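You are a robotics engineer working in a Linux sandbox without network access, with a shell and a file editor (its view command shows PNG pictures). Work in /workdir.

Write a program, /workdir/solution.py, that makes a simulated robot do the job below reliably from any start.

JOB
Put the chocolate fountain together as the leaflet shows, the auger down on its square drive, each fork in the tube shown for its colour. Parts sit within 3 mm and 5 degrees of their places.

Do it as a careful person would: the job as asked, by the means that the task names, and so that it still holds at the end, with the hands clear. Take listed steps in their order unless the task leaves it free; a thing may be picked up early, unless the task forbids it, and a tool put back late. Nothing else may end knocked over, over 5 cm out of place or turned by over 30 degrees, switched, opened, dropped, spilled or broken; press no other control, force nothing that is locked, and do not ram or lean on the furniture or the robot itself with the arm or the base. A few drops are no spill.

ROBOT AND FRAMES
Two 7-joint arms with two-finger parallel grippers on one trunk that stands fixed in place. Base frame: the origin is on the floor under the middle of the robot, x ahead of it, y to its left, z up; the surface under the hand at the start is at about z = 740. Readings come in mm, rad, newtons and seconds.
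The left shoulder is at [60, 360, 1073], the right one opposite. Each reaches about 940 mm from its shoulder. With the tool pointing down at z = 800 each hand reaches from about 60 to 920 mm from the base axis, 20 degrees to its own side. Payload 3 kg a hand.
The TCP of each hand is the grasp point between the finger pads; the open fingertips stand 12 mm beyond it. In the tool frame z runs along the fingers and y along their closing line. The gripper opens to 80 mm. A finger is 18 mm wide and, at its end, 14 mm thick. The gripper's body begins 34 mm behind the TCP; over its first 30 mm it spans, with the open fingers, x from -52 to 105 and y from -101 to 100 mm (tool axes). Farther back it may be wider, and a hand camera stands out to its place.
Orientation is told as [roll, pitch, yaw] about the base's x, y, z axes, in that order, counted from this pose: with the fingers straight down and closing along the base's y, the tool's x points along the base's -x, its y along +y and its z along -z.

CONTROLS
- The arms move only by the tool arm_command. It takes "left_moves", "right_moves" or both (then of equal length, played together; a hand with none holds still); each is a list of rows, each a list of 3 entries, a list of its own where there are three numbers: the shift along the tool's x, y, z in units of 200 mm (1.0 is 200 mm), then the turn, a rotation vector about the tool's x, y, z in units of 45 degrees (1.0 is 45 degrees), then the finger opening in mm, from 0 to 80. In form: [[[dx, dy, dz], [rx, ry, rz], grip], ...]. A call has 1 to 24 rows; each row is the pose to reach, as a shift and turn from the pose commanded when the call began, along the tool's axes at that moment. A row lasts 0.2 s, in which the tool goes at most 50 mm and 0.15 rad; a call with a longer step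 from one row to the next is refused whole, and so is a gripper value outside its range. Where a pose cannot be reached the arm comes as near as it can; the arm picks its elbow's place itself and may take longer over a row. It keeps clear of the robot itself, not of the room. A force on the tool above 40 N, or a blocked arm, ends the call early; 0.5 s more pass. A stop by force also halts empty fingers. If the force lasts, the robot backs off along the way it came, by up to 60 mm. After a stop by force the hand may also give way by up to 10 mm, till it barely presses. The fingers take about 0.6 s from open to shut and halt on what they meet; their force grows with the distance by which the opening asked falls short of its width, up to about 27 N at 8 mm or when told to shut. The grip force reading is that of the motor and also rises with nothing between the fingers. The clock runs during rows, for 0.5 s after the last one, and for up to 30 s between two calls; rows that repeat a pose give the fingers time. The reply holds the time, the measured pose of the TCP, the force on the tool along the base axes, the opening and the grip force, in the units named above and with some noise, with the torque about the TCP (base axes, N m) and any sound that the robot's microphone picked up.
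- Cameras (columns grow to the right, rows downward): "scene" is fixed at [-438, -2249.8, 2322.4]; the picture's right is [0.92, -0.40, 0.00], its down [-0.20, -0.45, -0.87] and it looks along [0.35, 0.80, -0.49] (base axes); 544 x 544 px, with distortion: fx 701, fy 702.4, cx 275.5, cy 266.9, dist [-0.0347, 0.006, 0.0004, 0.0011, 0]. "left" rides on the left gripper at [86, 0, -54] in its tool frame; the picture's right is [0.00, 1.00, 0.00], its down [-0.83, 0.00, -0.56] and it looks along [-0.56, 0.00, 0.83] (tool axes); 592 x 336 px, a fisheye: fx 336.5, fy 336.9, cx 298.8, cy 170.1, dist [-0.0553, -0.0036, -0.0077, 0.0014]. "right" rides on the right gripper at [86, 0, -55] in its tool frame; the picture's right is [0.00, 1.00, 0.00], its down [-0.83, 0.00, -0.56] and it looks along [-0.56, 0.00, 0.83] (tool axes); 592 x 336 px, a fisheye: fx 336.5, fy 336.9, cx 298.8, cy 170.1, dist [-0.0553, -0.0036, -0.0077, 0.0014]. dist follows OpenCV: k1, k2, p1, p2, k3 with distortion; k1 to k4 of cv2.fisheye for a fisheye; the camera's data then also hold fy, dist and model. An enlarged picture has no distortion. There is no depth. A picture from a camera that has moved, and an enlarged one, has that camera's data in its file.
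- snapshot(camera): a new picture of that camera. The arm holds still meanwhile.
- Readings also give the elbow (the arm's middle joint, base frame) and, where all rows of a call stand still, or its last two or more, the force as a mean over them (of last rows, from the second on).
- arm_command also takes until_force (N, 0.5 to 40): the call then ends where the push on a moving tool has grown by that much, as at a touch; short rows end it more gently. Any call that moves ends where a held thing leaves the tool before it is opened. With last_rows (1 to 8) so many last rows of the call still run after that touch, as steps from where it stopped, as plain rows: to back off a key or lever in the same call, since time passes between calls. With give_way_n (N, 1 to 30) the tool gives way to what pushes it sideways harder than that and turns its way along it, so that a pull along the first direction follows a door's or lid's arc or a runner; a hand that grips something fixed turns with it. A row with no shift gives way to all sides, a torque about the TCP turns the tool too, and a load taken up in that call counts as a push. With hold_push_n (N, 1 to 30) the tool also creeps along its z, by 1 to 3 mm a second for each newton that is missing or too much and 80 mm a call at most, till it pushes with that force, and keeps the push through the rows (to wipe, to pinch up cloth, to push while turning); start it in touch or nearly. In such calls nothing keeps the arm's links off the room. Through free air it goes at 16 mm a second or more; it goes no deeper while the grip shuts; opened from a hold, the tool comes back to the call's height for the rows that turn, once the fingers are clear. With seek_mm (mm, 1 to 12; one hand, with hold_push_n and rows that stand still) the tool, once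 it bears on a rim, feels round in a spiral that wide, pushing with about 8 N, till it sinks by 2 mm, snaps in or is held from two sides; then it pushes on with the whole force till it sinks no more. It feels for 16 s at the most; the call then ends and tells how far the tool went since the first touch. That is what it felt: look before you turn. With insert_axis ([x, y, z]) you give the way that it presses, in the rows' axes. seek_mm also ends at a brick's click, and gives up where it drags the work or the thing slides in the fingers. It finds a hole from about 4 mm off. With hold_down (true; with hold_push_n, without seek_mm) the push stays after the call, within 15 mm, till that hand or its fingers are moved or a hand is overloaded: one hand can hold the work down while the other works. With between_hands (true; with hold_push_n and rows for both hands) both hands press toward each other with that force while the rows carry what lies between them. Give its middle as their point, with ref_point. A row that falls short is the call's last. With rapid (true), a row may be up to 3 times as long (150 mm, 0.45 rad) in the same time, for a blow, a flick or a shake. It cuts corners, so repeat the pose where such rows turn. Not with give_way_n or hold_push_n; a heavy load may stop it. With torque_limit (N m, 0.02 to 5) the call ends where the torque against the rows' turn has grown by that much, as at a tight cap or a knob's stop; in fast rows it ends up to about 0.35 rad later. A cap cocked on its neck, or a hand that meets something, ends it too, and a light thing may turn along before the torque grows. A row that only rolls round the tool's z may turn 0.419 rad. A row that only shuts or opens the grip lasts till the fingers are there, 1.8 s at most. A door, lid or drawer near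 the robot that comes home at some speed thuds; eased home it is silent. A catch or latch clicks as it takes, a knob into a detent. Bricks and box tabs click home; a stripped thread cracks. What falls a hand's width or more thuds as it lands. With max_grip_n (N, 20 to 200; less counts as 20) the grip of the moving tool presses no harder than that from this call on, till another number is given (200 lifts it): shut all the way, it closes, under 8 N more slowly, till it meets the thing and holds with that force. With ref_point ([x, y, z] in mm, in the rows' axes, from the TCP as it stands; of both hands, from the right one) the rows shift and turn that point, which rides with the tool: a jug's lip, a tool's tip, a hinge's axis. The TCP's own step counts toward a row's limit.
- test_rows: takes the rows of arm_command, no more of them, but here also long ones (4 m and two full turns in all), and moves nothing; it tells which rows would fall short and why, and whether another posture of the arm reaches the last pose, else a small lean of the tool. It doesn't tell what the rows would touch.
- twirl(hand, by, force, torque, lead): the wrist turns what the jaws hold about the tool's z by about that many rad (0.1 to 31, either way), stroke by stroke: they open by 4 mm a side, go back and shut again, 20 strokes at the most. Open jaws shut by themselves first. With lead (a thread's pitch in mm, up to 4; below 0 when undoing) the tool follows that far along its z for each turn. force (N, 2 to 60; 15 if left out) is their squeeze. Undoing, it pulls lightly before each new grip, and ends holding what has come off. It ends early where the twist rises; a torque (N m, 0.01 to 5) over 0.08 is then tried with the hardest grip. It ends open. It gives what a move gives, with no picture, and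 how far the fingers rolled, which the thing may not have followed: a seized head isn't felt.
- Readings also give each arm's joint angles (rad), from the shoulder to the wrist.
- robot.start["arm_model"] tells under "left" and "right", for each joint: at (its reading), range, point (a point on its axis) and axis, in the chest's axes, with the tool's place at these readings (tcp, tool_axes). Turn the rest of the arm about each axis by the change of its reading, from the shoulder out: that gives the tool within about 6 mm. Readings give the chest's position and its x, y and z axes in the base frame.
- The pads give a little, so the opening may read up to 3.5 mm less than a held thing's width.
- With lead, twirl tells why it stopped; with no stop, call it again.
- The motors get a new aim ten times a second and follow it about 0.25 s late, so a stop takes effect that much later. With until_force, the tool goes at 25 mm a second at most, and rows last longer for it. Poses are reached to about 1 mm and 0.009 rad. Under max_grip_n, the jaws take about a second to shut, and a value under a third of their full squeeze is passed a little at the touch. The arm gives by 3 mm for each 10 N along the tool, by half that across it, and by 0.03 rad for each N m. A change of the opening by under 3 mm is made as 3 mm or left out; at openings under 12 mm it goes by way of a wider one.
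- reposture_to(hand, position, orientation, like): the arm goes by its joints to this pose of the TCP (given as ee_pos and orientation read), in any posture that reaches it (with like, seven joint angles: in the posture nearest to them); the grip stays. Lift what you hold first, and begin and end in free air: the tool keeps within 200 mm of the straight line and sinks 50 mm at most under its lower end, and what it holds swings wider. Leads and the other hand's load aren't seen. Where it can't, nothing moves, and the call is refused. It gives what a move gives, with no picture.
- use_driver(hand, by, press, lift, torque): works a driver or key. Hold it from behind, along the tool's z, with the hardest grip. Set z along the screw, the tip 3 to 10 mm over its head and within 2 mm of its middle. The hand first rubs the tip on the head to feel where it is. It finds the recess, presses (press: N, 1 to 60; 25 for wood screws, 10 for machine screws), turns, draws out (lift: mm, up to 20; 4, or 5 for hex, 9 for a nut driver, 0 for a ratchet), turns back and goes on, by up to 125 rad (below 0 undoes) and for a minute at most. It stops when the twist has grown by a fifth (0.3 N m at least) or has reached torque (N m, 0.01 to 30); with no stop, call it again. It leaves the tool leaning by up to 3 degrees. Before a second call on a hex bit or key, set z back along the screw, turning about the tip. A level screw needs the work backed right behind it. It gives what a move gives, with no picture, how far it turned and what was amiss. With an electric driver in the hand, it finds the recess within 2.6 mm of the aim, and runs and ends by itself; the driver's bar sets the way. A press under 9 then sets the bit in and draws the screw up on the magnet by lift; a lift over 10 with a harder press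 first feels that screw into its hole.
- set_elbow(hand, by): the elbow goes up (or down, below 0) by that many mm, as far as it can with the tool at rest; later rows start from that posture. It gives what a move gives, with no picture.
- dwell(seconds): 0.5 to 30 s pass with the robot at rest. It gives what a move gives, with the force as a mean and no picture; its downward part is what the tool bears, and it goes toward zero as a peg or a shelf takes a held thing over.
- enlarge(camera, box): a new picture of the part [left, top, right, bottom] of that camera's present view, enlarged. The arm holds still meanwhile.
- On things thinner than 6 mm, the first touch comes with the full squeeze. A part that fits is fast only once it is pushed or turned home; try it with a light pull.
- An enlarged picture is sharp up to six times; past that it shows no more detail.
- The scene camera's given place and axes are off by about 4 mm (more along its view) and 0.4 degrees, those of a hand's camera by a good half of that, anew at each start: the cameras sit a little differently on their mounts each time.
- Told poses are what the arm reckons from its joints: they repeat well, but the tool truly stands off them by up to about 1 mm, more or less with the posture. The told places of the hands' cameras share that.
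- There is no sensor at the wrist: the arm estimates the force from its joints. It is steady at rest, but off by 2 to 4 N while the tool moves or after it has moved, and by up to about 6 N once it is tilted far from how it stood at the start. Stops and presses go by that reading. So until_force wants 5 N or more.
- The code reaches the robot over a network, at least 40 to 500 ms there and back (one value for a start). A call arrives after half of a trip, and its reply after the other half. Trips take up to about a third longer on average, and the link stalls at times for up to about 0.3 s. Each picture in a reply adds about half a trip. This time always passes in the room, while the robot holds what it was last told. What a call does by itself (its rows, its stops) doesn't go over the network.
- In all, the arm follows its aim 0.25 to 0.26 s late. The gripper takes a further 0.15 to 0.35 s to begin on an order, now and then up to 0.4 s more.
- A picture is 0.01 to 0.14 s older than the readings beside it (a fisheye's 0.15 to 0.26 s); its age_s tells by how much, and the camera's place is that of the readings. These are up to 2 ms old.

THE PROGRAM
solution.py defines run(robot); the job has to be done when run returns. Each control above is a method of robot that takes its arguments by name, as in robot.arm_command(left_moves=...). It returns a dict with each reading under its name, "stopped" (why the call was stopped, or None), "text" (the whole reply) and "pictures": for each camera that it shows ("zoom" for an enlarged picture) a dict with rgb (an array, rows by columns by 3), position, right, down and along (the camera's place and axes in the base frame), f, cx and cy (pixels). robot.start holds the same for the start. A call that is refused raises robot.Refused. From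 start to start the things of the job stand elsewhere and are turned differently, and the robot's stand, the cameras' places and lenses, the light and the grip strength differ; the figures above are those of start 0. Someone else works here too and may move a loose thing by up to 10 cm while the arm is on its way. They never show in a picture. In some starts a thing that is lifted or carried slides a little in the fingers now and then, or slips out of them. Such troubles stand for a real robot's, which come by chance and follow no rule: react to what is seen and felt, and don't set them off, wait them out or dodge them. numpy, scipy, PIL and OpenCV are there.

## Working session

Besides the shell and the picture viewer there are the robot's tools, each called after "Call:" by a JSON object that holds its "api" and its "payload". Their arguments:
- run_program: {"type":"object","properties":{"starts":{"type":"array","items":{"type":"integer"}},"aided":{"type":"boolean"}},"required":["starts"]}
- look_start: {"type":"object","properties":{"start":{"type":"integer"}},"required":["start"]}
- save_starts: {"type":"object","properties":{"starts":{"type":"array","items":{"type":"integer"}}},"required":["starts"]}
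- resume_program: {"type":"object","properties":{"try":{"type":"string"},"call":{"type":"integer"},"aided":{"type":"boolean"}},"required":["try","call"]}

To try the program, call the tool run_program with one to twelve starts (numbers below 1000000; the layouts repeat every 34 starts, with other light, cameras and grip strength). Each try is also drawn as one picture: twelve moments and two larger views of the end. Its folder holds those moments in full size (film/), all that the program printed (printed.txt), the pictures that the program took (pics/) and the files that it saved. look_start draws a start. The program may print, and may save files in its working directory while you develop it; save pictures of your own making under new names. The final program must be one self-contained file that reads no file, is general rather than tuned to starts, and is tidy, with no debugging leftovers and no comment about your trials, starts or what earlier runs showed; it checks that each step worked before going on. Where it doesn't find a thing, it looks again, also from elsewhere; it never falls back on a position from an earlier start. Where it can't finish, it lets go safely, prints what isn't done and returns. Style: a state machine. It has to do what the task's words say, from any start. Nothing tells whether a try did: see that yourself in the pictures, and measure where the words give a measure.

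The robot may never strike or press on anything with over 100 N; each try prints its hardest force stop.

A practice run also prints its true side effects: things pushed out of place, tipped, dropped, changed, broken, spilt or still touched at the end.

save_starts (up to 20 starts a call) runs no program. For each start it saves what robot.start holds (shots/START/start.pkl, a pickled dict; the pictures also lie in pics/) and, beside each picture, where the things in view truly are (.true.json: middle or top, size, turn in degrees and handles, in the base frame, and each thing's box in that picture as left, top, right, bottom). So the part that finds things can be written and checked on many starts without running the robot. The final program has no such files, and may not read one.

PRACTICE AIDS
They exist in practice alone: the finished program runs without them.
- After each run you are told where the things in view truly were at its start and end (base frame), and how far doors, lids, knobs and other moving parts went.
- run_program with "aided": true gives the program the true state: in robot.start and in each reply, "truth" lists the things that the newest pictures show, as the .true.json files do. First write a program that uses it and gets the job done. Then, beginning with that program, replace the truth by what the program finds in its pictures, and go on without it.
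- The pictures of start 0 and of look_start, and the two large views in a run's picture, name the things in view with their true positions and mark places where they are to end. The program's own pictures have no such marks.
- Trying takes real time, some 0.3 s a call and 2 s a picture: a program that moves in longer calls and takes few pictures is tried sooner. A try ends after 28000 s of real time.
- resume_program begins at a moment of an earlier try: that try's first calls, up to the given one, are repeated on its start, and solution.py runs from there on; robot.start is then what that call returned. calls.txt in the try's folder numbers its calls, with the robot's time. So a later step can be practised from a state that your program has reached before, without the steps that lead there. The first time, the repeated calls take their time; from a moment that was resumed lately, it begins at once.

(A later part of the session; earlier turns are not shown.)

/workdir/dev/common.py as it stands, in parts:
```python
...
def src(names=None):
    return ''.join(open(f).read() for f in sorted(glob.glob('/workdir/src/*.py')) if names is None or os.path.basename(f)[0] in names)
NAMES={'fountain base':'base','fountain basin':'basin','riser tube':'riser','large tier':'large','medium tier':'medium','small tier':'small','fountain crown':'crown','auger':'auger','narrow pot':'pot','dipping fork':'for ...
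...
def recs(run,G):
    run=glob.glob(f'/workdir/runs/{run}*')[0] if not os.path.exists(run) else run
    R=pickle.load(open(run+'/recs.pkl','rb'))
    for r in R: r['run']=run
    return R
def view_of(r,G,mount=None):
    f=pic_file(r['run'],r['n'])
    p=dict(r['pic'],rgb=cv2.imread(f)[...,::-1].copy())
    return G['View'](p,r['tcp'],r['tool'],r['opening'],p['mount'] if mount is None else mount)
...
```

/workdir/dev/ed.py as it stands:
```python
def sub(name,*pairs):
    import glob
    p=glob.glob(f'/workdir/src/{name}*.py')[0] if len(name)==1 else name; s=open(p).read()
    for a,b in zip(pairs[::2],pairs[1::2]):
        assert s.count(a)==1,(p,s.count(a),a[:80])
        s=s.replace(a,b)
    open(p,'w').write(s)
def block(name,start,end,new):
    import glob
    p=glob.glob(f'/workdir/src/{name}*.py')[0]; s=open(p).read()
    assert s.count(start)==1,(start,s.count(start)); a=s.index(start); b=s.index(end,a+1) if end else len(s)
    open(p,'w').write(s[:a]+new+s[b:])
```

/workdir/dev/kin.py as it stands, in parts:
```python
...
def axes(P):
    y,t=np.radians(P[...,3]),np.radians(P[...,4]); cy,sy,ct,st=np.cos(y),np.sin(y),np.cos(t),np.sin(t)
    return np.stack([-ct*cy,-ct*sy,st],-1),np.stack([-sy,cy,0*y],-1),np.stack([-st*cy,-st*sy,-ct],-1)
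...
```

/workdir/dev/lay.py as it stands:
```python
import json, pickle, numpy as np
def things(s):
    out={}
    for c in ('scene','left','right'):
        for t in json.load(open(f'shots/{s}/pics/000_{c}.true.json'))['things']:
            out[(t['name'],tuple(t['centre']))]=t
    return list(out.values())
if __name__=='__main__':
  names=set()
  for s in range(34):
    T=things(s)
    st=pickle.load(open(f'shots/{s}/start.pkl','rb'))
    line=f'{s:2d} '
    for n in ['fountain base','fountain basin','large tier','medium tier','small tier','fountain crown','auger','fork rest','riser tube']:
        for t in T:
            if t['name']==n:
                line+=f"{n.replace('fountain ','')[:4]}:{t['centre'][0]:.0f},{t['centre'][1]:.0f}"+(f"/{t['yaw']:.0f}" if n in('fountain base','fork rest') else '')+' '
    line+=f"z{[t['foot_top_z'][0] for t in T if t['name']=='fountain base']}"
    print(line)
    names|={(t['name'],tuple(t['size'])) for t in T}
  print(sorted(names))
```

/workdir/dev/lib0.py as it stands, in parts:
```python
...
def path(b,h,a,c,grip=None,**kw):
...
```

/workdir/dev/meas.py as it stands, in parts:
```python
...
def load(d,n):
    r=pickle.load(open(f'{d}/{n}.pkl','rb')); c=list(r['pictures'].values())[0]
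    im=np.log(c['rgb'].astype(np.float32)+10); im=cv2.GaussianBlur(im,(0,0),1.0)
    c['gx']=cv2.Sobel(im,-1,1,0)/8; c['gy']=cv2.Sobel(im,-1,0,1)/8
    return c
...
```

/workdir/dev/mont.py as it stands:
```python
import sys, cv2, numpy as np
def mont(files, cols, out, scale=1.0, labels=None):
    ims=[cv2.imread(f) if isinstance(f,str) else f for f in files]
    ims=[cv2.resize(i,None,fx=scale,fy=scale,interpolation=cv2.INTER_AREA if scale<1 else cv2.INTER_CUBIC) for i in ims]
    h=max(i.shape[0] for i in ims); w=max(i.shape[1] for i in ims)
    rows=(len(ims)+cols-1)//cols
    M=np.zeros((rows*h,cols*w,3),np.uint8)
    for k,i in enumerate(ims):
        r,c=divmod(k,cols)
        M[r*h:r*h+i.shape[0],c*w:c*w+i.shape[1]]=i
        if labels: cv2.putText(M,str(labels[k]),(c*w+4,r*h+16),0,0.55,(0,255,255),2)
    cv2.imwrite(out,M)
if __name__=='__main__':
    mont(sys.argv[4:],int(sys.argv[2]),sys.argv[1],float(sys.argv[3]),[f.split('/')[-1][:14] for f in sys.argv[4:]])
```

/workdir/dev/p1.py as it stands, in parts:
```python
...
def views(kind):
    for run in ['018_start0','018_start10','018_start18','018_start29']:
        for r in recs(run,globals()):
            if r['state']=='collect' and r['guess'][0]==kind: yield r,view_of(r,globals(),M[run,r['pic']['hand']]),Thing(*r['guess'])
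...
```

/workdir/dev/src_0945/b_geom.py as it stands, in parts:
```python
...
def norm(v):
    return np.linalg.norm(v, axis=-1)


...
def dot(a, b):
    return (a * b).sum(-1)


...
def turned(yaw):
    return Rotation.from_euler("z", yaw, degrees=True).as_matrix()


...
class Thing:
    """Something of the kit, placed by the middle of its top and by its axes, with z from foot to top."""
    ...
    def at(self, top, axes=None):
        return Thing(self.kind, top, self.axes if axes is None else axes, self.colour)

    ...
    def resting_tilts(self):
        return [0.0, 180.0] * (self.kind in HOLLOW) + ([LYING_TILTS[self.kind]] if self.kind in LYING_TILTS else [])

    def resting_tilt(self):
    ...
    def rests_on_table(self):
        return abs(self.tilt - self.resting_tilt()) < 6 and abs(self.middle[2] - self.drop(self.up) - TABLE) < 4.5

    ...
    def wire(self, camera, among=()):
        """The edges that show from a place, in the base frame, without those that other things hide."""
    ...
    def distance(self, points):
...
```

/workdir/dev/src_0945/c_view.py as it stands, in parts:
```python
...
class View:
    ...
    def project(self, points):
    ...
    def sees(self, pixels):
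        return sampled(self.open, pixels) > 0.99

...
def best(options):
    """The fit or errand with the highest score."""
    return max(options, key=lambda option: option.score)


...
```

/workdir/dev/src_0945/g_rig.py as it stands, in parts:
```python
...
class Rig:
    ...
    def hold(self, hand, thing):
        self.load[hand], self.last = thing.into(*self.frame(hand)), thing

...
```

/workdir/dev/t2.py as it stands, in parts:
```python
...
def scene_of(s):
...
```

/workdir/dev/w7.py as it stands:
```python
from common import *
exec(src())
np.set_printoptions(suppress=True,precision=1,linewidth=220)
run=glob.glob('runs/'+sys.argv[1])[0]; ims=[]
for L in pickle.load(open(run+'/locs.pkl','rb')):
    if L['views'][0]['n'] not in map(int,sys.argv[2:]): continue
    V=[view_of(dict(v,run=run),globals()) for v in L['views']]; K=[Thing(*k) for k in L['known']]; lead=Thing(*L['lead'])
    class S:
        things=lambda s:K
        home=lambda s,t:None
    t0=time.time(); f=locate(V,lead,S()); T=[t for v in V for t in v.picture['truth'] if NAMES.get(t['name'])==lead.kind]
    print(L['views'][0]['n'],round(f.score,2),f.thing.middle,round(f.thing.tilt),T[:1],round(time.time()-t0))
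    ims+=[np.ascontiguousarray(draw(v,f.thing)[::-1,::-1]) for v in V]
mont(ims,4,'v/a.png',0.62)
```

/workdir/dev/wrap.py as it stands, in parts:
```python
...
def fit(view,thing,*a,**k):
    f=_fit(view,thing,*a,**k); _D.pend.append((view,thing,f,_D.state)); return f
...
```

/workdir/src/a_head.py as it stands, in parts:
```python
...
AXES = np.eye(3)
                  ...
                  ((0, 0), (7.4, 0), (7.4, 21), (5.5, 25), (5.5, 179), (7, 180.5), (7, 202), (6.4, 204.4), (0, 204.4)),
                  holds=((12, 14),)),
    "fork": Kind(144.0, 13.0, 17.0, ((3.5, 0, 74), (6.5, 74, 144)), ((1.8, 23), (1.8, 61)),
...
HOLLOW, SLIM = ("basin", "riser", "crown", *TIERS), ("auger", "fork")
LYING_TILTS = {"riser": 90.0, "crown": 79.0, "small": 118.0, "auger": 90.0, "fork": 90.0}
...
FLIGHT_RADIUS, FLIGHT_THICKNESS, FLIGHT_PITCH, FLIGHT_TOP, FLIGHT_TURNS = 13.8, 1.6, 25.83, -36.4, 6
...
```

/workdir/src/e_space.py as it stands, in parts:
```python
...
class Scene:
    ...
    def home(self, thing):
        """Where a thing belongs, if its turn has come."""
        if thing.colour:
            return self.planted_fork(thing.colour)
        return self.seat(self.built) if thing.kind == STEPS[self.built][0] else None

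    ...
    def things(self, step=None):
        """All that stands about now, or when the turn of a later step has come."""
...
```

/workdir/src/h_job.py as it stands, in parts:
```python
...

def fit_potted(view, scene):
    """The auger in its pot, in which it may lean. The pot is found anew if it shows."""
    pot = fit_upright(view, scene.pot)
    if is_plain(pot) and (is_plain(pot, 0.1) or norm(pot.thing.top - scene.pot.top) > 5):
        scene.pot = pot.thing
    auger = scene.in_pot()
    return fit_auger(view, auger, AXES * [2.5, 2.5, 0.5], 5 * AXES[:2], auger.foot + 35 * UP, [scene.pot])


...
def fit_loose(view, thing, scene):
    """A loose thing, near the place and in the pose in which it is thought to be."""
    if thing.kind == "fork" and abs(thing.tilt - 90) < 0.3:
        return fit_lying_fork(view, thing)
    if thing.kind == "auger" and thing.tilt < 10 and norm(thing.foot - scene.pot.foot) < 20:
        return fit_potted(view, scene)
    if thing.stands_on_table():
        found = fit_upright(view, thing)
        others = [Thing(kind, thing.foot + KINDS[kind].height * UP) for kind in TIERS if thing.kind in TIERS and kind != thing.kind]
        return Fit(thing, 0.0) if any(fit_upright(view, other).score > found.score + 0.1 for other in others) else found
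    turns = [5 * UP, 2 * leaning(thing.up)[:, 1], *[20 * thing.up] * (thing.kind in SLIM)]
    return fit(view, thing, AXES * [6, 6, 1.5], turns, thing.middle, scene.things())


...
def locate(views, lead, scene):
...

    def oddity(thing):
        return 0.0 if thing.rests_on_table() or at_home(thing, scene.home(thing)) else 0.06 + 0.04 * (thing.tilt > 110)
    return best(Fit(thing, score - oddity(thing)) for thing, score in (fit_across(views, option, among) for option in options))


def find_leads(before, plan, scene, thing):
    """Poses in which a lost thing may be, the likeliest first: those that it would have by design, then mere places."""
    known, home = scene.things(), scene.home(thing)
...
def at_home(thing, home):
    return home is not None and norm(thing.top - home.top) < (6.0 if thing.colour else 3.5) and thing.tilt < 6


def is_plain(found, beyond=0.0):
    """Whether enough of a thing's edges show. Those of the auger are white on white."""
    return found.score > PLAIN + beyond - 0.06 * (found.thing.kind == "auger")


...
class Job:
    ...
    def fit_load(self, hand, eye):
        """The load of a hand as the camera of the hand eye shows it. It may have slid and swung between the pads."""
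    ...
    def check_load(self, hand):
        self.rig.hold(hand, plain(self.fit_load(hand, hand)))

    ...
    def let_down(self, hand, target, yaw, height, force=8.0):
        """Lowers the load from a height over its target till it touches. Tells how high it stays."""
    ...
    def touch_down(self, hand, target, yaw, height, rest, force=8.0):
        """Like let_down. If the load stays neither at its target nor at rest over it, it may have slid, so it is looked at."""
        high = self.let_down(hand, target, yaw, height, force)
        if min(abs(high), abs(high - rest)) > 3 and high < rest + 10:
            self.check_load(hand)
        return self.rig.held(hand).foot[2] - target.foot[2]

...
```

```bash
cd /workdir && cat > dev/w10.py <<'E'
from common import *
exec(src())
np.set_printoptions(suppress=True,precision=2,linewidth=220)
G=globals()
for run in sys.argv[1:]:
  for rd in sorted(glob.glob('runs/'+run)):
    if not os.path.exists(rd+'/recs.pkl'): continue
    for r in recs(rd,G):
        if r['found'][0]!='auger' or r['score']<0.33: continue
        th=Thing(*r['found']); T=[t for t in r['pic'].get('truth',[]) if t['name']=='auger']
        if not T or (r['state']=='take' and th.tilt<12) or r['state'] in('check_seated',): continue
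        v=view_of(r,G); e=dot(th.middle-T[0]['centre'],th.up); out=[]
        if abs(e)<2 and th.tilt<5 and np.random.rand()<0.8: continue
        for d in np.arange(-9,10,3.):
            o=th.at(th.top+d*th.up,th.axes@turned(360*d/FLIGHT_PITCH))
            f=fit(v,o,AXES*1.5,[*(1*o.axes.T[:2]),15*o.up],o.middle); out.append((f.score,dot(f.thing.middle-T[0]['centre'],th.up)))
        b=max(out)
        print(rd[5:],r['n'],r['state'],'tilt %.0f e %.1f'%(th.tilt,e),' '.join('%.2f(%.0f)'%o for o in out),'-> %.1f'%b[1],flush=True)
E
timeout 550 python dev/w10.py '030_*' '026_*' '027_*'
```

```text
030_start12 469 take tilt 91 e -6.1 0.48(-15) 0.50(-12) 0.51(-9) 0.54(-6) 0.54(-3) 0.61(-0) 0.57(3) -> -0.3
030_start12 481 put_aside tilt 90 e -6.3 0.47(-15) 0.48(-12) 0.51(-9) 0.53(-6) 0.54(-3) 0.60(-0) 0.56(3) -> -0.4
030_start12 505 take tilt 90 e -6.4 0.47(-15) 0.50(-12) 0.50(-9) 0.53(-6) 0.53(-3) 0.61(-1) 0.53(3) -> -0.8
030_start12 523 seat tilt 0 e -5.2 0.48(-14) 0.46(-11) 0.46(-8) 0.47(-5) 0.47(-2) 0.55(1) 0.52(4) -> 0.5
030_start12 586 seat tilt 3 e -5.4 0.44(-14) 0.43(-11) 0.42(-8) 0.43(-5) 0.43(-2) 0.52(0) 0.49(4) -> 0.3
030_start12 636 put_aside tilt 83 e -5.1 0.46(-14) 0.45(-11) 0.44(-8) 0.48(-5) 0.46(-2) 0.54(1) 0.54(4) -> 0.5
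030_start12 671 take tilt 90 e -5.4 0.45(-14) 0.50(-11) 0.49(-8) 0.51(-5) 0.55(-2) 0.61(0) 0.52(4) -> 0.2
030_start12 696 seat tilt 1 e -5.0 0.47(-14) 0.47(-11) 0.44(-8) 0.47(-5) 0.47(-2) 0.54(1) 0.53(4) -> 0.5
030_start22 664 take tilt 90 e 0.2 0.54(-9) 0.55(-6) 0.55(-3) 0.62(0) 0.56(3) 0.54(6) 0.51(9) -> 0.1
030_start22 683 put_aside tilt 83 e -0.3 0.46(-9) 0.45(-6) 0.49(-3) 0.51(-0) 0.47(3) 0.48(6) 0.47(9) -> -0.3
030_start22 711 take tilt 90 e -0.5 0.50(-10) 0.51(-7) 0.52(-3) 0.61(-1) 0.51(2) 0.49(6) 0.47(8) -> -0.6
030_start31 598 seat tilt 0 e 0.2 0.35(-9) 0.36(-6) 0.40(-3) 0.47(0) 0.44(3) 0.41(6) 0.42(9) -> 0.4
026_start1 382 seat tilt 0 e 0.1 0.42(-9) 0.44(-6) 0.42(-3) 0.49(0) 0.44(3) 0.43(6) 0.44(9) -> 0.1
026_start24 416 seat tilt 0 e 2.0 0.43(-7) 0.44(-4) 0.44(-1) 0.51(2) 0.44(5) 0.46(8) 0.45(11) -> 2.1
026_start25 368 seat tilt 0 e 0.7 0.53(-8) 0.54(-5) 0.56(-2) 0.59(1) 0.54(4) 0.56(7) 0.53(10) -> 0.7
026_start32 451 seat tilt 1 e 0.2 0.46(-9) 0.45(-6) 0.46(-3) 0.52(0) 0.46(3) 0.48(6) 0.48(9) -> 0.2
027_start24 479 seat tilt 0 e 1.5 0.41(-8) 0.42(-5) 0.42(-2) 0.48(2) 0.42(4) 0.44(7) 0.44(10) -> 1.5
027_start24 488 seat tilt 0 e 2.4 0.43(-7) 0.44(-4) 0.44(-1) 0.50(2) 0.43(5) 0.46(8) 0.44(11) -> 2.4
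027_start28 479 seat tilt 0 e 0.4 0.42(-9) 0.41(-6) 0.40(-3) 0.48(0) 0.41(3) 0.41(6) 0.43(9) -> 0.4
```

```bash
cd /workdir && python - <<'E'
import sys; sys.path.insert(0,'dev')
from ed import *
sub('h','''def fit_potted(''','''def fit_screwed(view, auger, among):
    """The auger, screwed along its flight. That looks the same all the way, so only its ends tell how far."""
    options = [auger.at(auger.top + by * auger.up, auger.axes @ turned(360 * by / FLIGHT_PITCH)) for by in np.arange(-14, 15, 2.0)]
    return best(fit(view, option, [auger.up], among=among) for option in options)


def fit_potted(''',
'''    return fit(view, thing, AXES * [6, 6, 1.5], turns, thing.middle, scene.things())
''','''    found = fit(view, thing, AXES * [6, 6, 1.5], turns, thing.middle, scene.things())
    return fit_screwed(view, found.thing, scene.things()) if thing.kind == "auger" else found
''',
'''        """Like let_down. If the load stays neither at its target nor at rest over it, it may have slid, so it is looked at."""
        high = self.let_down(hand, target, yaw, height, force)
        if min(abs(high), abs(high - rest)) > 3 and high < rest + 10:
            self.check_load(hand)
''','''        """Like let_down. If the load stays neither at its target nor at rest over it, a look tells how far it has slid."""
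        high = self.let_down(hand, target, yaw, height, force)
        if min(abs(high), abs(high - rest)) > 3 and high < rest + 10:
            held, seen = self.rig.held(hand), self.fit_load(hand, hand)
            self.rig.hold(hand, held.at(held.top + is_plain(seen) * dot(seen.thing.top - held.top, held.up) * held.up))
''')
sub('b','''        return [0.0, 180.0] * (self.kind in HOLLOW) + ([LYING_TILTS[self.kind]] if self.kind in LYING_TILTS else [])
''','''        standing = [0.0] * (self.kind != "fork") + [180.0] * (self.kind in HOLLOW)
        return standing + ([LYING_TILTS[self.kind]] if self.kind in LYING_TILTS else [])
''')
E
grep -n "EMULATED SLIP crown" -A14 runs/030_start9/log.txt | cut -c1-200; grep -n "EMULATED SLIP auger" -A40 runs/030_start29/log.txt | cut -c1-200; head -3 runs/030_start9/log.txt runs/030_start29/log.txt | cut -c1-330; cat dev/t14.py
```

```text
20:   EMULATED SLIP crown [ 559.2 -177.9  824.6] tilt 0
21-put_aside: the crown has slipped out of the fingers
22-[105 t171] recover
23-[107 t174] resurvey
24-    leads [[846, 28, 756], [641, -92, 765], [431, 114, 765], [555, -71, 765], [560, -178, 765], [484, 132, 765], [592, 144, 860], [494, 200, 860], [494, 87, 860]]
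25-[133 t208] search
26-    locate#147 crown lead[846.5  28.  756.5] -> 0.58 [854.7 -46.3 762.9] tilt 80 ERR[216.7  42.7  -2.1] tilt79 cpu 7
27-[162 t269] sight_tower
28-   fit#175 base 0.71 d[0.2 0.9 0.1] up[0. 0.] ERR[ 0.4 -0.8  0.1] tilt0 dyaw0.0
29-[175 t297] take seat basin left 23 pick[578. 358. 770.   0.   0.] drop[527.  143.5 855.  -22.5   0. ]
30-   fit#182 basin 0.60 d[-0.3  1.1 -0. ] up[0. 0.] ERR[ 0.7 -0.9 -0. ] tilt0
31-[186 t314] seat
32-   STOP 189 stopped in row 4 (left hand): the held thing left the tool; the commanded pose is now the measured one [[560.6, 283.4, 908.6]]
33-   SOUND 189 ['heard: thud']
34-seat: the basin has slipped out of the fingers
115:   EMULATED SLIP auger [ 565.4  206.2 1071.8] tilt 1
116-seat: the auger has slipped out of the fingers
117-[512 t956] recover
118-[515 t960] resurvey
119-    leads [[589, 31, 754], [581, 231, 754], [598, 184, 754], [447, 94, 754], [559, 22, 860], [461, 79, 860], [461, -34, 860]]
120-[539 t997] search
121-    locate#547 auger lead[589.3  31.5 754. ] -> 0.13 [557.5   9.9 926.3] tilt 77 ERR[ -20.5 -225.1   83.3] tilt0 cpu 24
122-[555 t1037] search
123-    locate#562 auger lead[580.6 231.4 754. ] -> 0.09 [555.8 128.7 830.9] tilt 35 ERR[ -22.2 -106.3  -12.1] tilt0 cpu 26
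124-[570 t1089] search
125-    locate#576 auger lead[598.  183.7 754. ] -> 0.52 [502.8 159.3 757.4] tilt 87 ERR[ 1.8 -0.7  0.4] tilt87 cpu 25
126-choose: there is no way to take the auger
127-[583 t1140] recover
128-[585 t1169] resurvey
129-    leads [[501, 158, 754], [589, 32, 754], [570, 220, 754], [559, 22, 860], [461, 79, 860], [461, -34, 860]]
130-[610 t1210] search
131-    locate#618 auger lead[500.9 158.3 754. ] -> 0.56 [502.2 159.4 757.4] tilt 87 ERR[ 1.2 -0.6  0.4] tilt87 cpu 24
132-choose: there is no way to take the auger
133-[625 t1247] recover
134-[627 t1274] resurvey
135-    leads [[500, 157, 754], [589, 31, 754], [570, 219, 754], [559, 22, 860], [461, 79, 860], [461, -34, 860]]
136-[652 t1314] search
137-    locate#660 auger lead[499.9 157.4 754. ] -> 0.56 [501.8 159.3 757.4] tilt 88 ERR[ 0.8 -0.7  0.4] tilt87 cpu 25
138-choose: there is no way to take the auger
139-[668 t1352] recover
140-[670 t1380] resurvey
141-    leads [[500, 158, 754], [589, 33, 754], [571, 221, 754], [559, 22, 860], [461, 79, 860], [461, -34, 860]]
142-[695 t1420] search
143-    locate#703 auger lead[500.1 157.6 754. ] -> 0.55 [502.  159.4 758. ] tilt 88 ERR[ 1.  -0.6  1. ] tilt87 cpu 25
144-choose: there is no way to take the auger
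145-[711 t1459] recover
146-[713 t1488] resurvey
147-    leads [[500, 158, 754], [589, 32, 754], [571, 219, 754], [559, 22, 860], [461, 79, 860], [461, -34, 860]]
148-[737 t1527] search
149-    locate#745 auger lead[500.4 158.  754. ] -> 0.56 [502.  159.5 757.9] tilt 88 ERR[ 1.  -0.5  0.9] tilt87 cpu 25
150-choose: there is no way to take the auger
151-[752 t1564] recover
152-[754 t1594] resurvey
153-    leads [[502, 159, 754], [589, 31, 754], [571, 220, 754], [559, 22, 860], [461, 79, 860], [461, -34, 860]]
154-[779 t1633] search
155-    locate#787 auger lead[501.7 158.8 754. ] -> 0.56 [502.5 159.7 758.1] tilt 87 ERR[ 1.5 -0.3  1.1] tilt87 cpu 31
==> runs/030_start9/log.txt <==
[0 t0] survey
    (array([588.5, 112. ]), -159) basin[575 358] large[512 566] crown[756 164] riser[ 496 -252] riser[ 676 -246] riser[ 845 -138] small[764 310] medium[756 577] red[ 481 -141] yellow[466 -70] green[ 490 -177] blue[ 473 -105] auger[832 402]
[26 t32] read_leaflet

==> runs/030_start29/log.txt <==
[0 t0] survey
    (array([492.5,  20.5]), 5) basin[558 266] large[506 476] crown[748  -8] riser[ 726 -356] riser[ 383 -143] riser[ 874 -230] small[746 166] medium[802 426] red[ 571 -239] yellow[ 564 -171] green[ 574 -276] blue[ 568 -208] auger[728 290]
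[24 t36] read_leaflet
from t13 import *
np.set_printoptions(suppress=True,precision=0,linewidth=200)
def show(S,h,a,b,load=None,o=80):
    m,r,t=trip(S,h,a,b,load,o)
    if r is None: print('   NONE',h,a,b); return
    P=np.concatenate([np.linspace(u,v,20) for u,v in zip([a,*r],r)]); _,sl,fl=arm_state(h,P)
    print(f'   {h} m{m} {t:.1f}s flex {fl.min():.0f} slack {sl.min():.0f} len {sum(effort(v-u) for u,v in zip([a,*r],r)):.0f}',a,*r)
for s in map(int,sys.argv[1:]):
    S=scene_of(s); moved=Counter(); S.built=9; S.loose=[t for t in S.loose if t.colour]; print(s)
    while S.loose and len(S.planted)<2:
        e=next_fork(S,moved)
        if e.purpose=='aside': moved[e.thing.name]+=1; S.lose(e.thing); S.loose.append(e.target); continue
        S.lose(e.thing); load=squared(e.thing,e.pick).into(e.pick[:3],tool_axes(e.pick))
        g,t=plan_meeting(S,e.hand,load,top_style(load,e.drop[4]))
        show(S,e.hand,shifted(e.pick,30*UP),g,load,13); show(S,e.hand,backed(g),PARKED[e.hand])
        S.planted.append(e.thing.colour)
```

```bash
cd /workdir && sed -n 34,60p runs/030_start9/log.txt | cut -c1-200; python dev/w7.py 030_start9 147
```

```text
seat: the basin has slipped out of the fingers
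[189 t318] recover
[191 t320] resurvey
    leads [[570, 336, 755], [641, -92, 765], [430, 115, 765], [560, 284, 765], [519, 202, 765], [555, -71, 765], [592, 144, 860], [495, 201, 860], [495, 88, 860]]
[213 t346] search
    locate#220 basin lead[570.5 335.5 755. ] -> 0.58 [571.1 329.5 755.5] tilt 0 ERR[ 0.1 -0.5 -4.5] tilt0 cpu 6
[225 t384] sight_tower
   fit#237 base 0.72 d[-0.   0.3  0. ] up[0. 0.] ERR[ 0.4 -0.5  0. ] tilt0 dyaw0.0
[237 t409] take seat basin left 23 pick[571.1 329.5 770.   15.    0. ] drop[527.2 144.4 855.  -22.5   0. ]
   fit#244 basin 0.59 d[-0. -0.  0.] up[0. 0.] ERR[ 0.1 -0.5  0. ] tilt0
[247 t424] seat
   fit#251 basin 0.62 d[0.1 0.2 0.1] up[-0.4  0. ] 2nd 0.62 ERR[ 0.2 -0.3  0. ] tilt0
   down#257 high 0.1 foot-off [-0.   0.4] yaw -22 F[-0.1, 0.7, -1.8]
[257 t437] check_seated
   fit#261 basin 0.60 d[0.  0.4 0.1] up[0. 0.] ERR[ 0.2 -0.2  0.1] tilt0
[261 t441] sight_tower
   fit#264 basin 0.60 d[ 0.5  0.4 -0. ] up[0. 0.] ERR[ 0.7 -0.1 -0. ] tilt0
[264 t445] take seat riser left 24 pick[ 497.  -252.5  799.   -52.5    0. ] drop[527.2 144.4 900.  -22.5   0. ]
   fit#270 riser 0.66 d[2.5 1.2 0.2] up[0. 0.] ERR[ 0.5 -0.3  0.7] tilt0
[275 t461] seat
   EMULATED SLIP riser [ 506.3 -143.8  877.3] tilt 0
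seat: the riser has slipped out of the fingers
[279 t467] recover
[281 t469] resurvey
    leads [[498, -236, 774], [641, -91, 762], [555, -71, 762], [506, -144, 762], [461, 124, 762], [592, 144, 860], [495, 201, 860], [495, 88, 860]]
[307 t502] search
    locate#311 riser lead[ 498.5 -236.   774.5] -> 0.73 [ 498.9 -234.5  775. ] tilt 0 ERR[-1.1 -0.5  1. ] tilt0 cpu 4
147 0.58 [854.7 -46.3 762.9] 80 [{'name': 'fountain crown', 'centre': [638.0, -89.0, 765.0], 'size': [58.0, 58.0, 33.0], 'yaw': -44.0, 'tilt': 79, 'foot_top_z': [727.0, 804.0]}] 6
```

View /workdir/v/a.png

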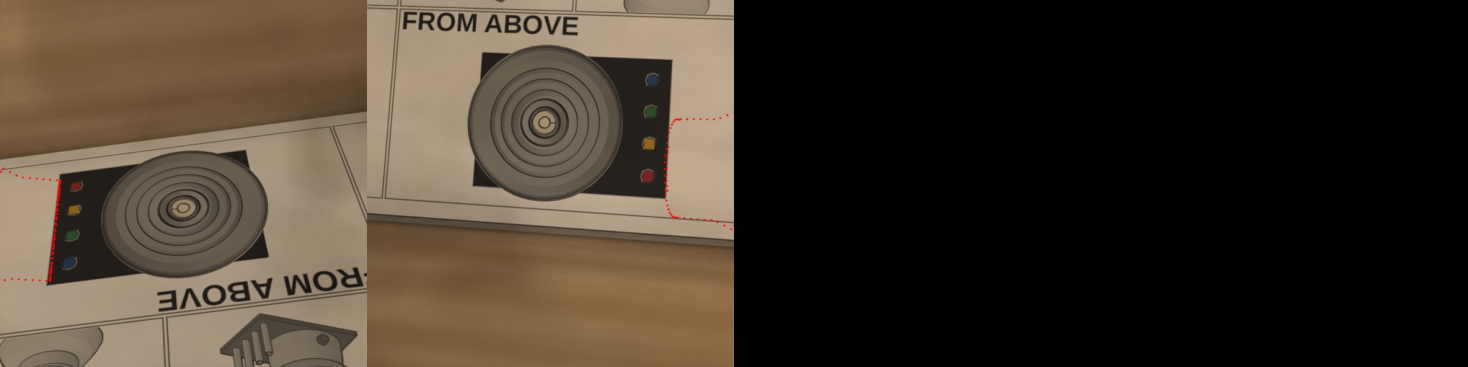

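```bash
cd /workdir && python - <<'E'
import sys; sys.path.insert(0,'dev')
from ed import *
sub('a','holds=((12, 14),)),','holds=((12, 14), (195, 14.8))),')
sub('h','''    def oddity(thing):
        return 0.0 if thing.rests_on_table() or at_home(thing, scene.home(thing)) else 0.06 + 0.04 * (thing.tilt > 110)
''','''    def oddity(thing):
        if at_home(thing, scene.home(thing)):
            return 0.0
        edges = thing.wire(views[0].place)[0]
        clash = np.mean(np.min([scene.room.distance(edges), *(other.distance(edges) for other in among)], 0) < 1)
        return 0.5 * max(clash - 0.1, 0) + (0.0 if thing.rests_on_table() else 0.06 + 0.04 * (thing.tilt > 110))
''')
E
cat > dev/w11.py <<'E'
from t2 import *
exec(src('gh'))
np.set_printoptions(suppress=True,precision=1,linewidth=220)
lo=float(sys.argv[1])
for rd in sorted(sum((glob.glob('runs/'+a) for a in sys.argv[2:]),[])):
  if not os.path.exists(rd+'/locs.pkl'): continue
  R=scene_of(int(rd.split('start')[1])%34).room
  for L in pickle.load(open(rd+'/locs.pkl','rb')):
    if L['score']<lo: continue
    V=[view_of(dict(v,run=rd),globals()) for v in L['views']]; K=[Thing(*k) for k in L['known']]; lead=Thing(*L['lead']); f=Thing(*L['found'])
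    T=[t for v in V for t in v.picture['truth'] if NAMES.get(t['name'])==lead.kind]
    t=min(T,key=lambda t:norm(f.middle-t['centre']),default=None); e=norm(f.middle-t['centre']) if t else -1
    E=f.wire(V[0].place)[0]; d=np.min([R.distance(E),*(o.distance(E) for o in K)],0)
    vis=[v.sees(v.project(f.wire(v.place)[0])).mean() for v in V]
    print(rd[5:],L['views'][0]['n'],f.name,'%.2f'%L['score'],f.middle,'tilt %.0f'%f.tilt,'err %.0f'%e,'clash %.2f'%np.mean(d<1),'vis %.2f %.2f'%tuple(vis),'off %.0f'%norm(f.middle-lead.middle),'<<<' if e>8 or e<0 else '')
E
timeout 500 python dev/w11.py 0.36 '030_*' '02[2-8]_*' | awk '{k=$1 $3 $4 int($6/10); if(!(k in s) || /<<</) print; s[k]=1}' | cut -c1-150
```

```text
024_start14 230 riser 0.56 [ 740.4 -315.4  762.2] tilt 91 err 2 clash 0.00 vis 1.00 1.00 off 8 
024_start14 279 riser 0.57 [ 758.5 -310.9  761.5] tilt 90 err 1 clash 0.00 vis 1.00 1.00 off 7 
024_start14 441 riser 0.58 [ 355.8 -425.9  762.5] tilt 90 err 1 clash 0.00 vis 1.00 1.00 off 8 
024_start14 718 auger 0.53 [397.  248.8 755.4] tilt 91 err 3 clash 0.00 vis 1.00 1.00 off 2 
024_start14 917 auger 0.52 [ 396.8 -615.   753.4] tilt 89 err 2 clash 0.00 vis 1.00 1.00 off 15 
024_start14 1031 auger 0.54 [ 401.1 -614.9  753.2] tilt 90 err 1 clash 0.00 vis 1.00 1.00 off 4 
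024_start7 341 small tier 0.74 [767.1 239.1 757.9] tilt 0 err 2 clash 0.00 vis 1.00 1.00 off 2 
024_start8 467 auger 0.55 [383.6  49.1 752.9] tilt 90 err 1 clash 0.00 vis 1.00 1.00 off 2 
024_start8 533 auger 0.55 [382.8  50.5 752.9] tilt 90 err 1 clash 0.00 vis 1.00 1.00 off 2 
025_start14 152 small tier 0.73 [831.7 213.7 757.7] tilt 0 err 2 clash 0.02 vis 1.00 1.00 off 2 
025_start14 319 riser 0.64 [623.3 132.2 878.1] tilt 0 err 2 clash 0.02 vis 1.00 1.00 off 3 
025_start14 697 blue fork 0.77 [ 660.7 -166.8  760.9] tilt 91 err 2 clash 0.00 vis 1.00 1.00 off 2 
025_start14 926 blue fork 0.72 [463.6  51.6 755.2] tilt 96 err 9 clash 0.00 vis 1.00 1.00 off 7 <<<
025_start16 222 riser 0.74 [ 620.7 -101.1  787.5] tilt 0 err 1 clash 0.08 vis 1.00 1.00 off 38 
025_start16 276 riser 0.71 [ 620.5 -101.2  787.7] tilt 0 err 1 clash 0.11 vis 1.00 1.00 off 38 
025_start16 326 riser 0.75 [ 620.6 -101.4  787.8] tilt 0 err 1 clash 0.08 vis 1.00 1.00 off 39 
025_start16 435 riser 0.69 [ 620.4 -101.3  787.4] tilt 0 err 1 clash 0.10 vis 1.00 1.00 off 37 
025_start16 718 crown 0.60 [ 858.9 -253.3  755.8] tilt 0 err 1 clash 0.00 vis 1.00 1.00 off 1 
025_start16 832 red fork 0.76 [523.2 -55.4 754. ] tilt 81 err 1 clash 0.00 vis 1.00 1.00 off 62 
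025_start16 888 green fork 0.71 [ 609.2 -237.8  745.3] tilt 90 err 1 clash 0.00 vis 1.00 1.00 off 15 
025_start16 1066 blue fork 0.83 [701.9 -96.4 831. ] tilt 1 err 1 clash 0.32 vis 1.00 1.00 off 2 
025_start2 214 large tier 0.75 [587.8 321.6 758.9] tilt 180 err 1 clash 0.00 vis 1.00 1.00 off 6 
025_start23 130 crown 0.61 [435.1 -35.2 765.3] tilt 77 err 1 clash 0.00 vis 1.00 1.00 off 1 
025_start23 228 basin 0.70 [598.1 211.2 784.7] tilt 172 err 25 clash 0.00 vis 0.43 0.45 off 30 <<<
025_start24 127 crown 0.66 [343.4 -52.1 755.8] tilt 1 err 1 clash 0.00 vis 1.00 1.00 off 3 
025_start24 302 basin 0.47 [625.1  28.9 830.6] tilt 148 err 15 clash 0.00 vis 0.40 0.34 off 66 <<<
025_start24 352 riser 0.64 [ 584.4 -310.5  762.5] tilt 90 err 1 clash 0.00 vis 1.00 1.00 off 5 
025_start26 202 large tier 0.71 [610.9 344.1 758.5] tilt 0 err 1 clash 0.00 vis 1.00 1.00 off 2 
025_start26 328 medium tier 0.70 [747.4 425.8 757.9] tilt 1 err 1 clash 0.00 vis 1.00 1.00 off 2 
025_start26 451 small tier 0.74 [809.1 286.9 757.6] tilt 0 err 2 clash 0.00 vis 1.00 1.00 off 1 
025_start29 148 riser 0.74 [ 383.1 -141.3  774.1] tilt 1 err 0 clash 0.00 vis 1.00 1.00 off 2 
025_start29 527 red fork 0.73 [ 607.  -127.2  745.7] tilt 90 err 2 clash 0.00 vis 1.00 1.00 off 73 
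025_start29 593 yellow fork 0.69 [ 498.4 -114.8  749.7] tilt 92 err 1 clash 0.00 vis 1.00 1.00 off 11 
025_start29 753 blue fork 0.73 [ 373.9 -480.2  745.6] tilt 90 err 1 clash 0.00 vis 1.00 1.00 off 80 
025_start8 153 basin 0.59 [647.1  66.3 852.9] tilt 13 err 4 clash 0.06 vis 0.72 0.81 off 18 
025_start8 249 riser 0.75 [457.2 -33.6 775. ] tilt 0 err 2 clash 0.00 vis 1.00 1.00 off 2 
025_start8 501 small tier 0.63 [648.7  55.2 993.8] tilt 0 err 2 clash 0.22 vis 1.00 1.00 off 2 
025_start8 604 auger 0.45 [713.5 106.  880.5] tilt 127 err 45 clash 0.05 vis 1.00 1.00 off 103 <<<
026_start24 478 auger 0.55 [627.3  32.  942.7] tilt 1 err 4 clash 0.70 vis 1.00 1.00 off 6 
026_start24 723 yellow fork 0.74 [ 705.7 -174.2  760.5] tilt 90 err 2 clash 0.00 vis 1.00 1.00 off 2 
026_start25 724 yellow fork 0.78 [ 381.1 -472.1  747.2] tilt 91 err 1 clash 0.00 vis 1.00 1.00 off 15 
026_start26 426 crown 0.60 [503.8 242.8 756.1] tilt 179 err 0 clash 0.00 vis 1.00 1.00 off 7 
026_start27 255 medium tier 0.73 [927.3 569.4 758.1] tilt 1 err 1 clash 0.00 vis 1.00 1.00 off 2 
026_start30 123 crown 0.65 [771.7 199.  757.1] tilt 1 err 2 clash 0.00 vis 1.00 1.00 off 2 
026_start32 399 small tier 0.72 [692.2 304.1 756.3] tilt 0 err 0 clash 0.00 vis 1.00 1.00 off 2 
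027_start15 205 large tier 0.68 [514.6 482.2 758.6] tilt 0 err 1 clash 0.00 vis 1.00 1.00 off 1 
027_start15 403 riser 0.68 [ 842.4 -357.9  773.9] tilt 1 err 1 clash 0.00 vis 1.00 1.00 off 2 
027_start15 917 blue fork 0.86 [658.1  37.5 832.4] tilt 0 err 1 clash 0.32 vis 1.00 1.00 off 1 
027_start24 181 riser 0.73 [ 486.4 -193.3  774.3] tilt 0 err 1 clash 0.00 vis 1.00 1.00 off 2 
027_start24 655 red fork 0.86 [ 578.2 -102.5  831.7] tilt 0 err 1 clash 0.32 vis 1.00 1.00 off 3 
027_start24 759 green fork 0.80 [653.4 -95.7 831.3] tilt 0 err 2 clash 0.32 vis 1.00 1.00 off 3 
027_start25 236 riser 0.75 [ 433.9 -311.6  774.4] tilt 0 err 1 clash 0.00 vis 1.00 1.00 off 1 
027_start26 174 riser 0.67 [ 826.3 -131.3  774.5] tilt 0 err 1 clash 0.00 vis 1.00 1.00 off 1 
027_start26 496 crown 0.65 [783.1  63.5 757.3] tilt 1 err 1 clash 0.00 vis 1.00 1.00 off 2 
027_start27 340 medium tier 0.72 [419.7 311.2 757.1] tilt 0 err 0 clash 0.00 vis 1.00 1.00 off 1 
027_start27 509 auger 0.47 [827.2 445.6 851.2] tilt 0 err 2 clash 0.31 vis 1.00 1.00 off 1 
027_start28 216 large tier 0.63 [599.9 495.6 758.7] tilt 1 err 1 clash 0.00 vis 1.00 1.00 off 2 
027_start28 383 riser 0.72 [ 490.7 -363.3  774.2] tilt 0 err 1 clash 0.00 vis 1.00 1.00 off 1 
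028_start13 216 large tier 0.61 [524.9 501.9 758.2] tilt 1 err 1 clash 0.00 vis 1.00 1.00 off 2 
028_start13 377 riser 0.64 [ 859.9 -197.2  774. ] tilt 1 err 1 clash 0.02 vis 1.00 1.00 off 3 
028_start27 136 basin 0.64 [620.2 290.4 755.2] tilt 0 err 5 clash 0.00 vis 0.75 0.79 off 0 
028_start5 163 riser 0.57 [ 340.  -191.7  761.9] tilt 90 err 1 clash 0.00 vis 1.00 1.00 off 10 
028_start5 331 riser 0.55 [ 712.2 -289.   761.4] tilt 90 err 2 clash 0.00 vis 1.00 1.00 off 6 
028_start9 213 riser 0.59 [713.2 -90.9 762.6] tilt 91 err 1 clash 0.00 vis 1.00 1.00 off 9 
030_start0 176 basin 0.63 [551.5 135.1 754.4] tilt 0 err 6 clash 0.00 vis 0.74 0.78 off 3 
030_start0 408 medium tier 0.69 [862.3 439.5 757.7] tilt 0 err 1 clash 0.00 vis 1.00 1.00 off 1 
030_start0 520 riser 0.43 [ 807.8 -311.9  762.1] tilt 90 err 1 clash 0.00 vis 1.00 1.00 off 7 
030_start0 578 riser 0.52 [ 808.1 -311.7  762. ] tilt 90 err 1 clash 0.00 vis 1.00 1.00 off 61 
030_start0 736 auger 0.52 [716.8 301.  851.4] tilt 0 err 2 clash 0.25 vis 1.00 1.00 off 1 
030_start0 834 crown 0.70 [698.   31.4 756.9] tilt 1 err 1 clash 0.00 vis 1.00 1.00 off 2 
030_start12 211 large tier 0.66 [461.1 517.2 757.8] tilt 1 err 2 clash 0.00 vis 1.00 1.00 off 2 
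030_start12 456 auger 0.49 [580.4 365.1 754.5] tilt 91 err 7 clash 0.00 vis 0.97 1.00 off 42 
030_start12 874 auger 0.52 [561.8  85.6 952.7] tilt 1 err 1 clash 0.30 vis 1.00 1.00 off 11 
030_start15 314 riser 0.39 [513.1  15.9 843.6] tilt 16 err 34 clash 0.66 vis 1.00 1.00 off 75 <<<
030_start15 338 riser 0.75 [521.8  22.7 873.8] tilt 4 err 3 clash 0.94 vis 1.00 1.00 off 68 
030_start15 355 riser 0.73 [520.3  22.8 875.7] tilt 1 err 1 clash 0.97 vis 1.00 1.00 off 2 
030_start15 495 riser 0.78 [521.3  21.9 873.5] tilt 4 err 4 clash 0.85 vis 1.00 1.00 off 68 
030_start15 512 riser 0.72 [520.   22.3 875.5] tilt 2 err 2 clash 0.88 vis 1.00 1.00 off 2 
030_start15 653 riser 0.77 [520.8  22.3 873.5] tilt 3 err 3 clash 0.87 vis 1.00 1.00 off 68 
030_start15 786 riser 0.42 [513.4  19.5 841.7] tilt 8 err 35 clash 0.72 vis 1.00 1.00 off 74 <<<
030_start15 828 riser 0.74 [519.8  22.9 875.2] tilt 1 err 1 clash 0.92 vis 1.00 1.00 off 2 
030_start15 959 riser 0.76 [521.1  22.2 873.3] tilt 4 err 3 clash 0.94 vis 1.00 1.00 off 67 
030_start17 173 crown 0.50 [ 657.1 -195.   765.6] tilt 96 err 437 clash 0.14 vis 0.36 0.47 off 93 <<<
030_start17 207 crown 0.47 [640.7  25.8 777.2] tilt 80 err 229 clash 0.17 vis 1.00 1.00 off 92 <<<
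030_start17 224 crown 0.41 [710.1 -40.8 775.2] tilt 91 err 322 clash 0.03 vis 0.56 0.46 off 96 <<<
030_start17 236 crown 0.36 [669.1 -57.2 776.6] tilt 90 err 315 clash 0.03 vis 1.00 1.00 off 44 <<<
030_start17 254 crown 0.37 [559.  104.9 772.3] tilt 77 err 122 clash 0.06 vis 1.00 0.53 off 110 <<<
030_start17 330 crown 0.38 [ 609.7 -116.4  775.9] tilt 51 err 348 clash 0.06 vis 0.51 0.53 off 78 <<<
030_start17 355 crown 0.41 [858.1 133.8 766.5] tilt 84 err 348 clash 0.18 vis 0.49 0.52 off 87 <<<
030_start17 379 crown 0.38 [503.4  79.3 774. ] tilt 74 err 142 clash 0.34 vis 0.50 0.54 off 82 <<<
030_start17 409 crown 0.41 [639.9  26.4 771.9] tilt 79 err 227 clash 0.22 vis 1.00 1.00 off 96 <<<
030_start17 424 crown 0.43 [710.9 -41.3 772.4] tilt 89 err 323 clash 0.05 vis 0.49 0.45 off 98 <<<
030_start17 504 crown 0.50 [ 644.4 -489.   765.3] tilt 83 err 720 clash 1.00 vis 1.00 1.00 off 43 <<<
030_start17 567 basin 0.59 [559.8 244.1 785.4] tilt 172 err 25 clash 0.00 vis 0.46 0.47 off 30 <<<
030_start17 582 basin 0.60 [556.8 245.  755.3] tilt 0 err 5 clash 0.00 vis 0.82 0.86 off 30 
030_start17 655 basin 0.57 [507.9 316.9 756.3] tilt 1 err 4 clash 0.00 vis 0.75 0.79 off 2 
030_start17 715 basin 0.58 [510.5 316.6 785.4] tilt 171 err 26 clash 0.00 vis 0.46 0.46 off 31 <<<
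030_start21 160 basin 0.65 [547.  214.8 756.6] tilt 3 err 6 clash 0.00 vis 0.76 0.82 off 8 
030_start21 426 riser 0.73 [ 478.4 -108.4  775.2] tilt 0 err 1 clash 0.00 vis 1.00 1.00 off 2 
030_start22 199 large tier 0.69 [585.4 382.6 758.2] tilt 0 err 1 clash 0.00 vis 1.00 1.00 off 2 
030_start22 332 medium tier 0.69 [745.4 478.9 757.8] tilt 0 err 2 clash 0.00 vis 1.00 1.00 off 1 
030_start22 480 small tier 0.78 [694.9  23.4 756.7] tilt 180 err 2 clash 0.00 vis 1.00 1.00 off 11 
030_start22 651 auger 0.59 [697.5 226.2 754.2] tilt 90 err 2 clash 0.00 vis 1.00 1.00 off 5 
030_start22 805 crown 0.70 [724.9 -10.5 755.9] tilt 0 err 0 clash 0.00 vis 1.00 1.00 off 2 
030_start22 867 crown 0.70 [757.4  36.5 757.1] tilt 1 err 2 clash 0.00 vis 1.00 1.00 off 3 
030_start29 190 large tier 0.68 [499.4 232.5 759.1] tilt 1 err 1 clash 0.00 vis 1.00 1.00 off 2 
030_start29 339 medium tier 0.68 [800.5 428.9 758.3] tilt 0 err 1 clash 0.00 vis 1.00 1.00 off 1 
030_start29 459 riser 0.68 [493.6  23.  988.2] tilt 0 err 2 clash 0.10 vis 1.00 1.00 off 2 
030_start29 576 auger 0.52 [502.8 159.3 757.4] tilt 87 err 2 clash 0.00 vis 0.94 0.97 off 98 
030_start29 618 auger 0.56 [502.2 159.4 757.4] tilt 87 err 1 clash 0.00 vis 1.00 1.00 off 4 
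030_start29 703 auger 0.55 [502.  159.4 758. ] tilt 88 err 2 clash 0.00 vis 1.00 1.00 off 5 
030_start3 144 crown 0.59 [ 719.3 -122.1  755.9] tilt 178 err 1 clash 0.00 vis 1.00 1.00 off 9 
030_start3 454 small tier 0.67 [853.  243.3 756.7] tilt 180 err 1 clash 0.07 vis 1.00 1.00 off 20 
030_start31 229 large tier 0.65 [549.2 473.7 757.9] tilt 1 err 1 clash 0.00 vis 1.00 1.00 off 2 
030_start31 442 medium tier 0.66 [651.9 327.7 757.6] tilt 1 err 2 clash 0.00 vis 1.00 1.00 off 3 
030_start31 570 small tier 0.65 [596.4 -32.2 991.9] tilt 0 err 1 clash 0.39 vis 1.00 1.00 off 1 
030_start31 716 blue fork 0.76 [ 699.2 -237.5  760.5] tilt 91 err 1 clash 0.00 vis 1.00 1.00 off 2 
030_start31 1082 yellow fork 0.76 [408.5 -42.4 747.1] tilt 87 err 1 clash 0.00 vis 1.00 1.00 off 15 
030_start33 299 medium tier 0.77 [380.  197.3 757.2] tilt 180 err 1 clash 0.00 vis 1.00 1.00 off 9 
030_start33 446 medium tier 0.78 [381.1 196.5 757.6] tilt 180 err -1 clash 0.00 vis 1.00 1.00 off 8 <<<
030_start6 148 crown 0.71 [738.7  92.4 757.9] tilt 1 err 2 clash 0.00 vis 1.00 1.00 off 4 
030_start6 236 riser 0.55 [ 558.2 -234.2  762.1] tilt 90 err 1 clash 0.00 vis 1.00 1.00 off 1 
030_start6 374 large tier 0.65 [512.9 447.6 758.8] tilt 1 err 1 clash 0.00 vis 1.00 1.00 off 2 
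030_start6 588 small tier 0.74 [646.6 198.3 757.4] tilt 0 err 2 clash 0.00 vis 1.00 1.00 off 2 
030_start6 832 red fork 0.73 [ 690.6 -255.   760.8] tilt 90 err 1 clash 0.00 vis 1.00 1.00 off 1 
030_start6 956 blue fork 0.75 [ 673.4 -208.4  760.2] tilt 91 err 1 clash 0.00 vis 1.00 1.00 off 1 
030_start9 147 crown 0.58 [854.7 -46.3 762.9] tilt 80 err 221 clash 0.04 vis 0.51 0.33 off 75 <<<
030_start9 220 basin 0.58 [571.1 329.5 755.5] tilt 0 err 4 clash 0.00 vis 0.73 0.77 off 6 
030_start9 311 riser 0.73 [ 498.9 -234.5  775. ] tilt 0 err 2 clash 0.00 vis 1.00 1.00 off 2 
030_start9 409 large tier 0.66 [513.3 500.7 758.1] tilt 0 err 1 clash 0.00 vis 1.00 1.00 off 0 
030_start9 634 small tier 0.71 [775.1 331.7 756.8] tilt 0 err 1 clash 0.00 vis 1.00 1.00 off 1 
030_start9 765 crown 0.56 [855.  -46.5 762.6] tilt 80 err 221 clash 0.05 vis 0.51 0.33 off 75 <<<
030_start9 821 crown 0.58 [854.6 -46.2 763.1] tilt 80 err 221 clash 0.04 vis 0.51 0.33 off 75 <<<
030_start9 879 crown 0.58 [854.1 -46.5 763.1] tilt 80 err 220 clash 0.04 vis 0.51 0.33 off 75 <<<
030_start9 935 crown 0.58 [855.3 -46.8 762.3] tilt 80 err 221 clash 0.06 vis 0.51 0.33 off 76 <<<
030_start9 991 crown 0.58 [853.5 -46.4 763.6] tilt 80 err 220 clash 0.03 vis 0.50 0.33 off 75 <<<
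030_start9 1046 crown 0.57 [854.3 -46.6 763. ] tilt 81 err 220 clash 0.03 vis 0.51 0.33 off 75 <<<
030_start9 1102 crown 0.58 [854.9 -46.3 763. ] tilt 80 err 221 clash 0.04 vis 0.51 0.33 off 75 <<<
```

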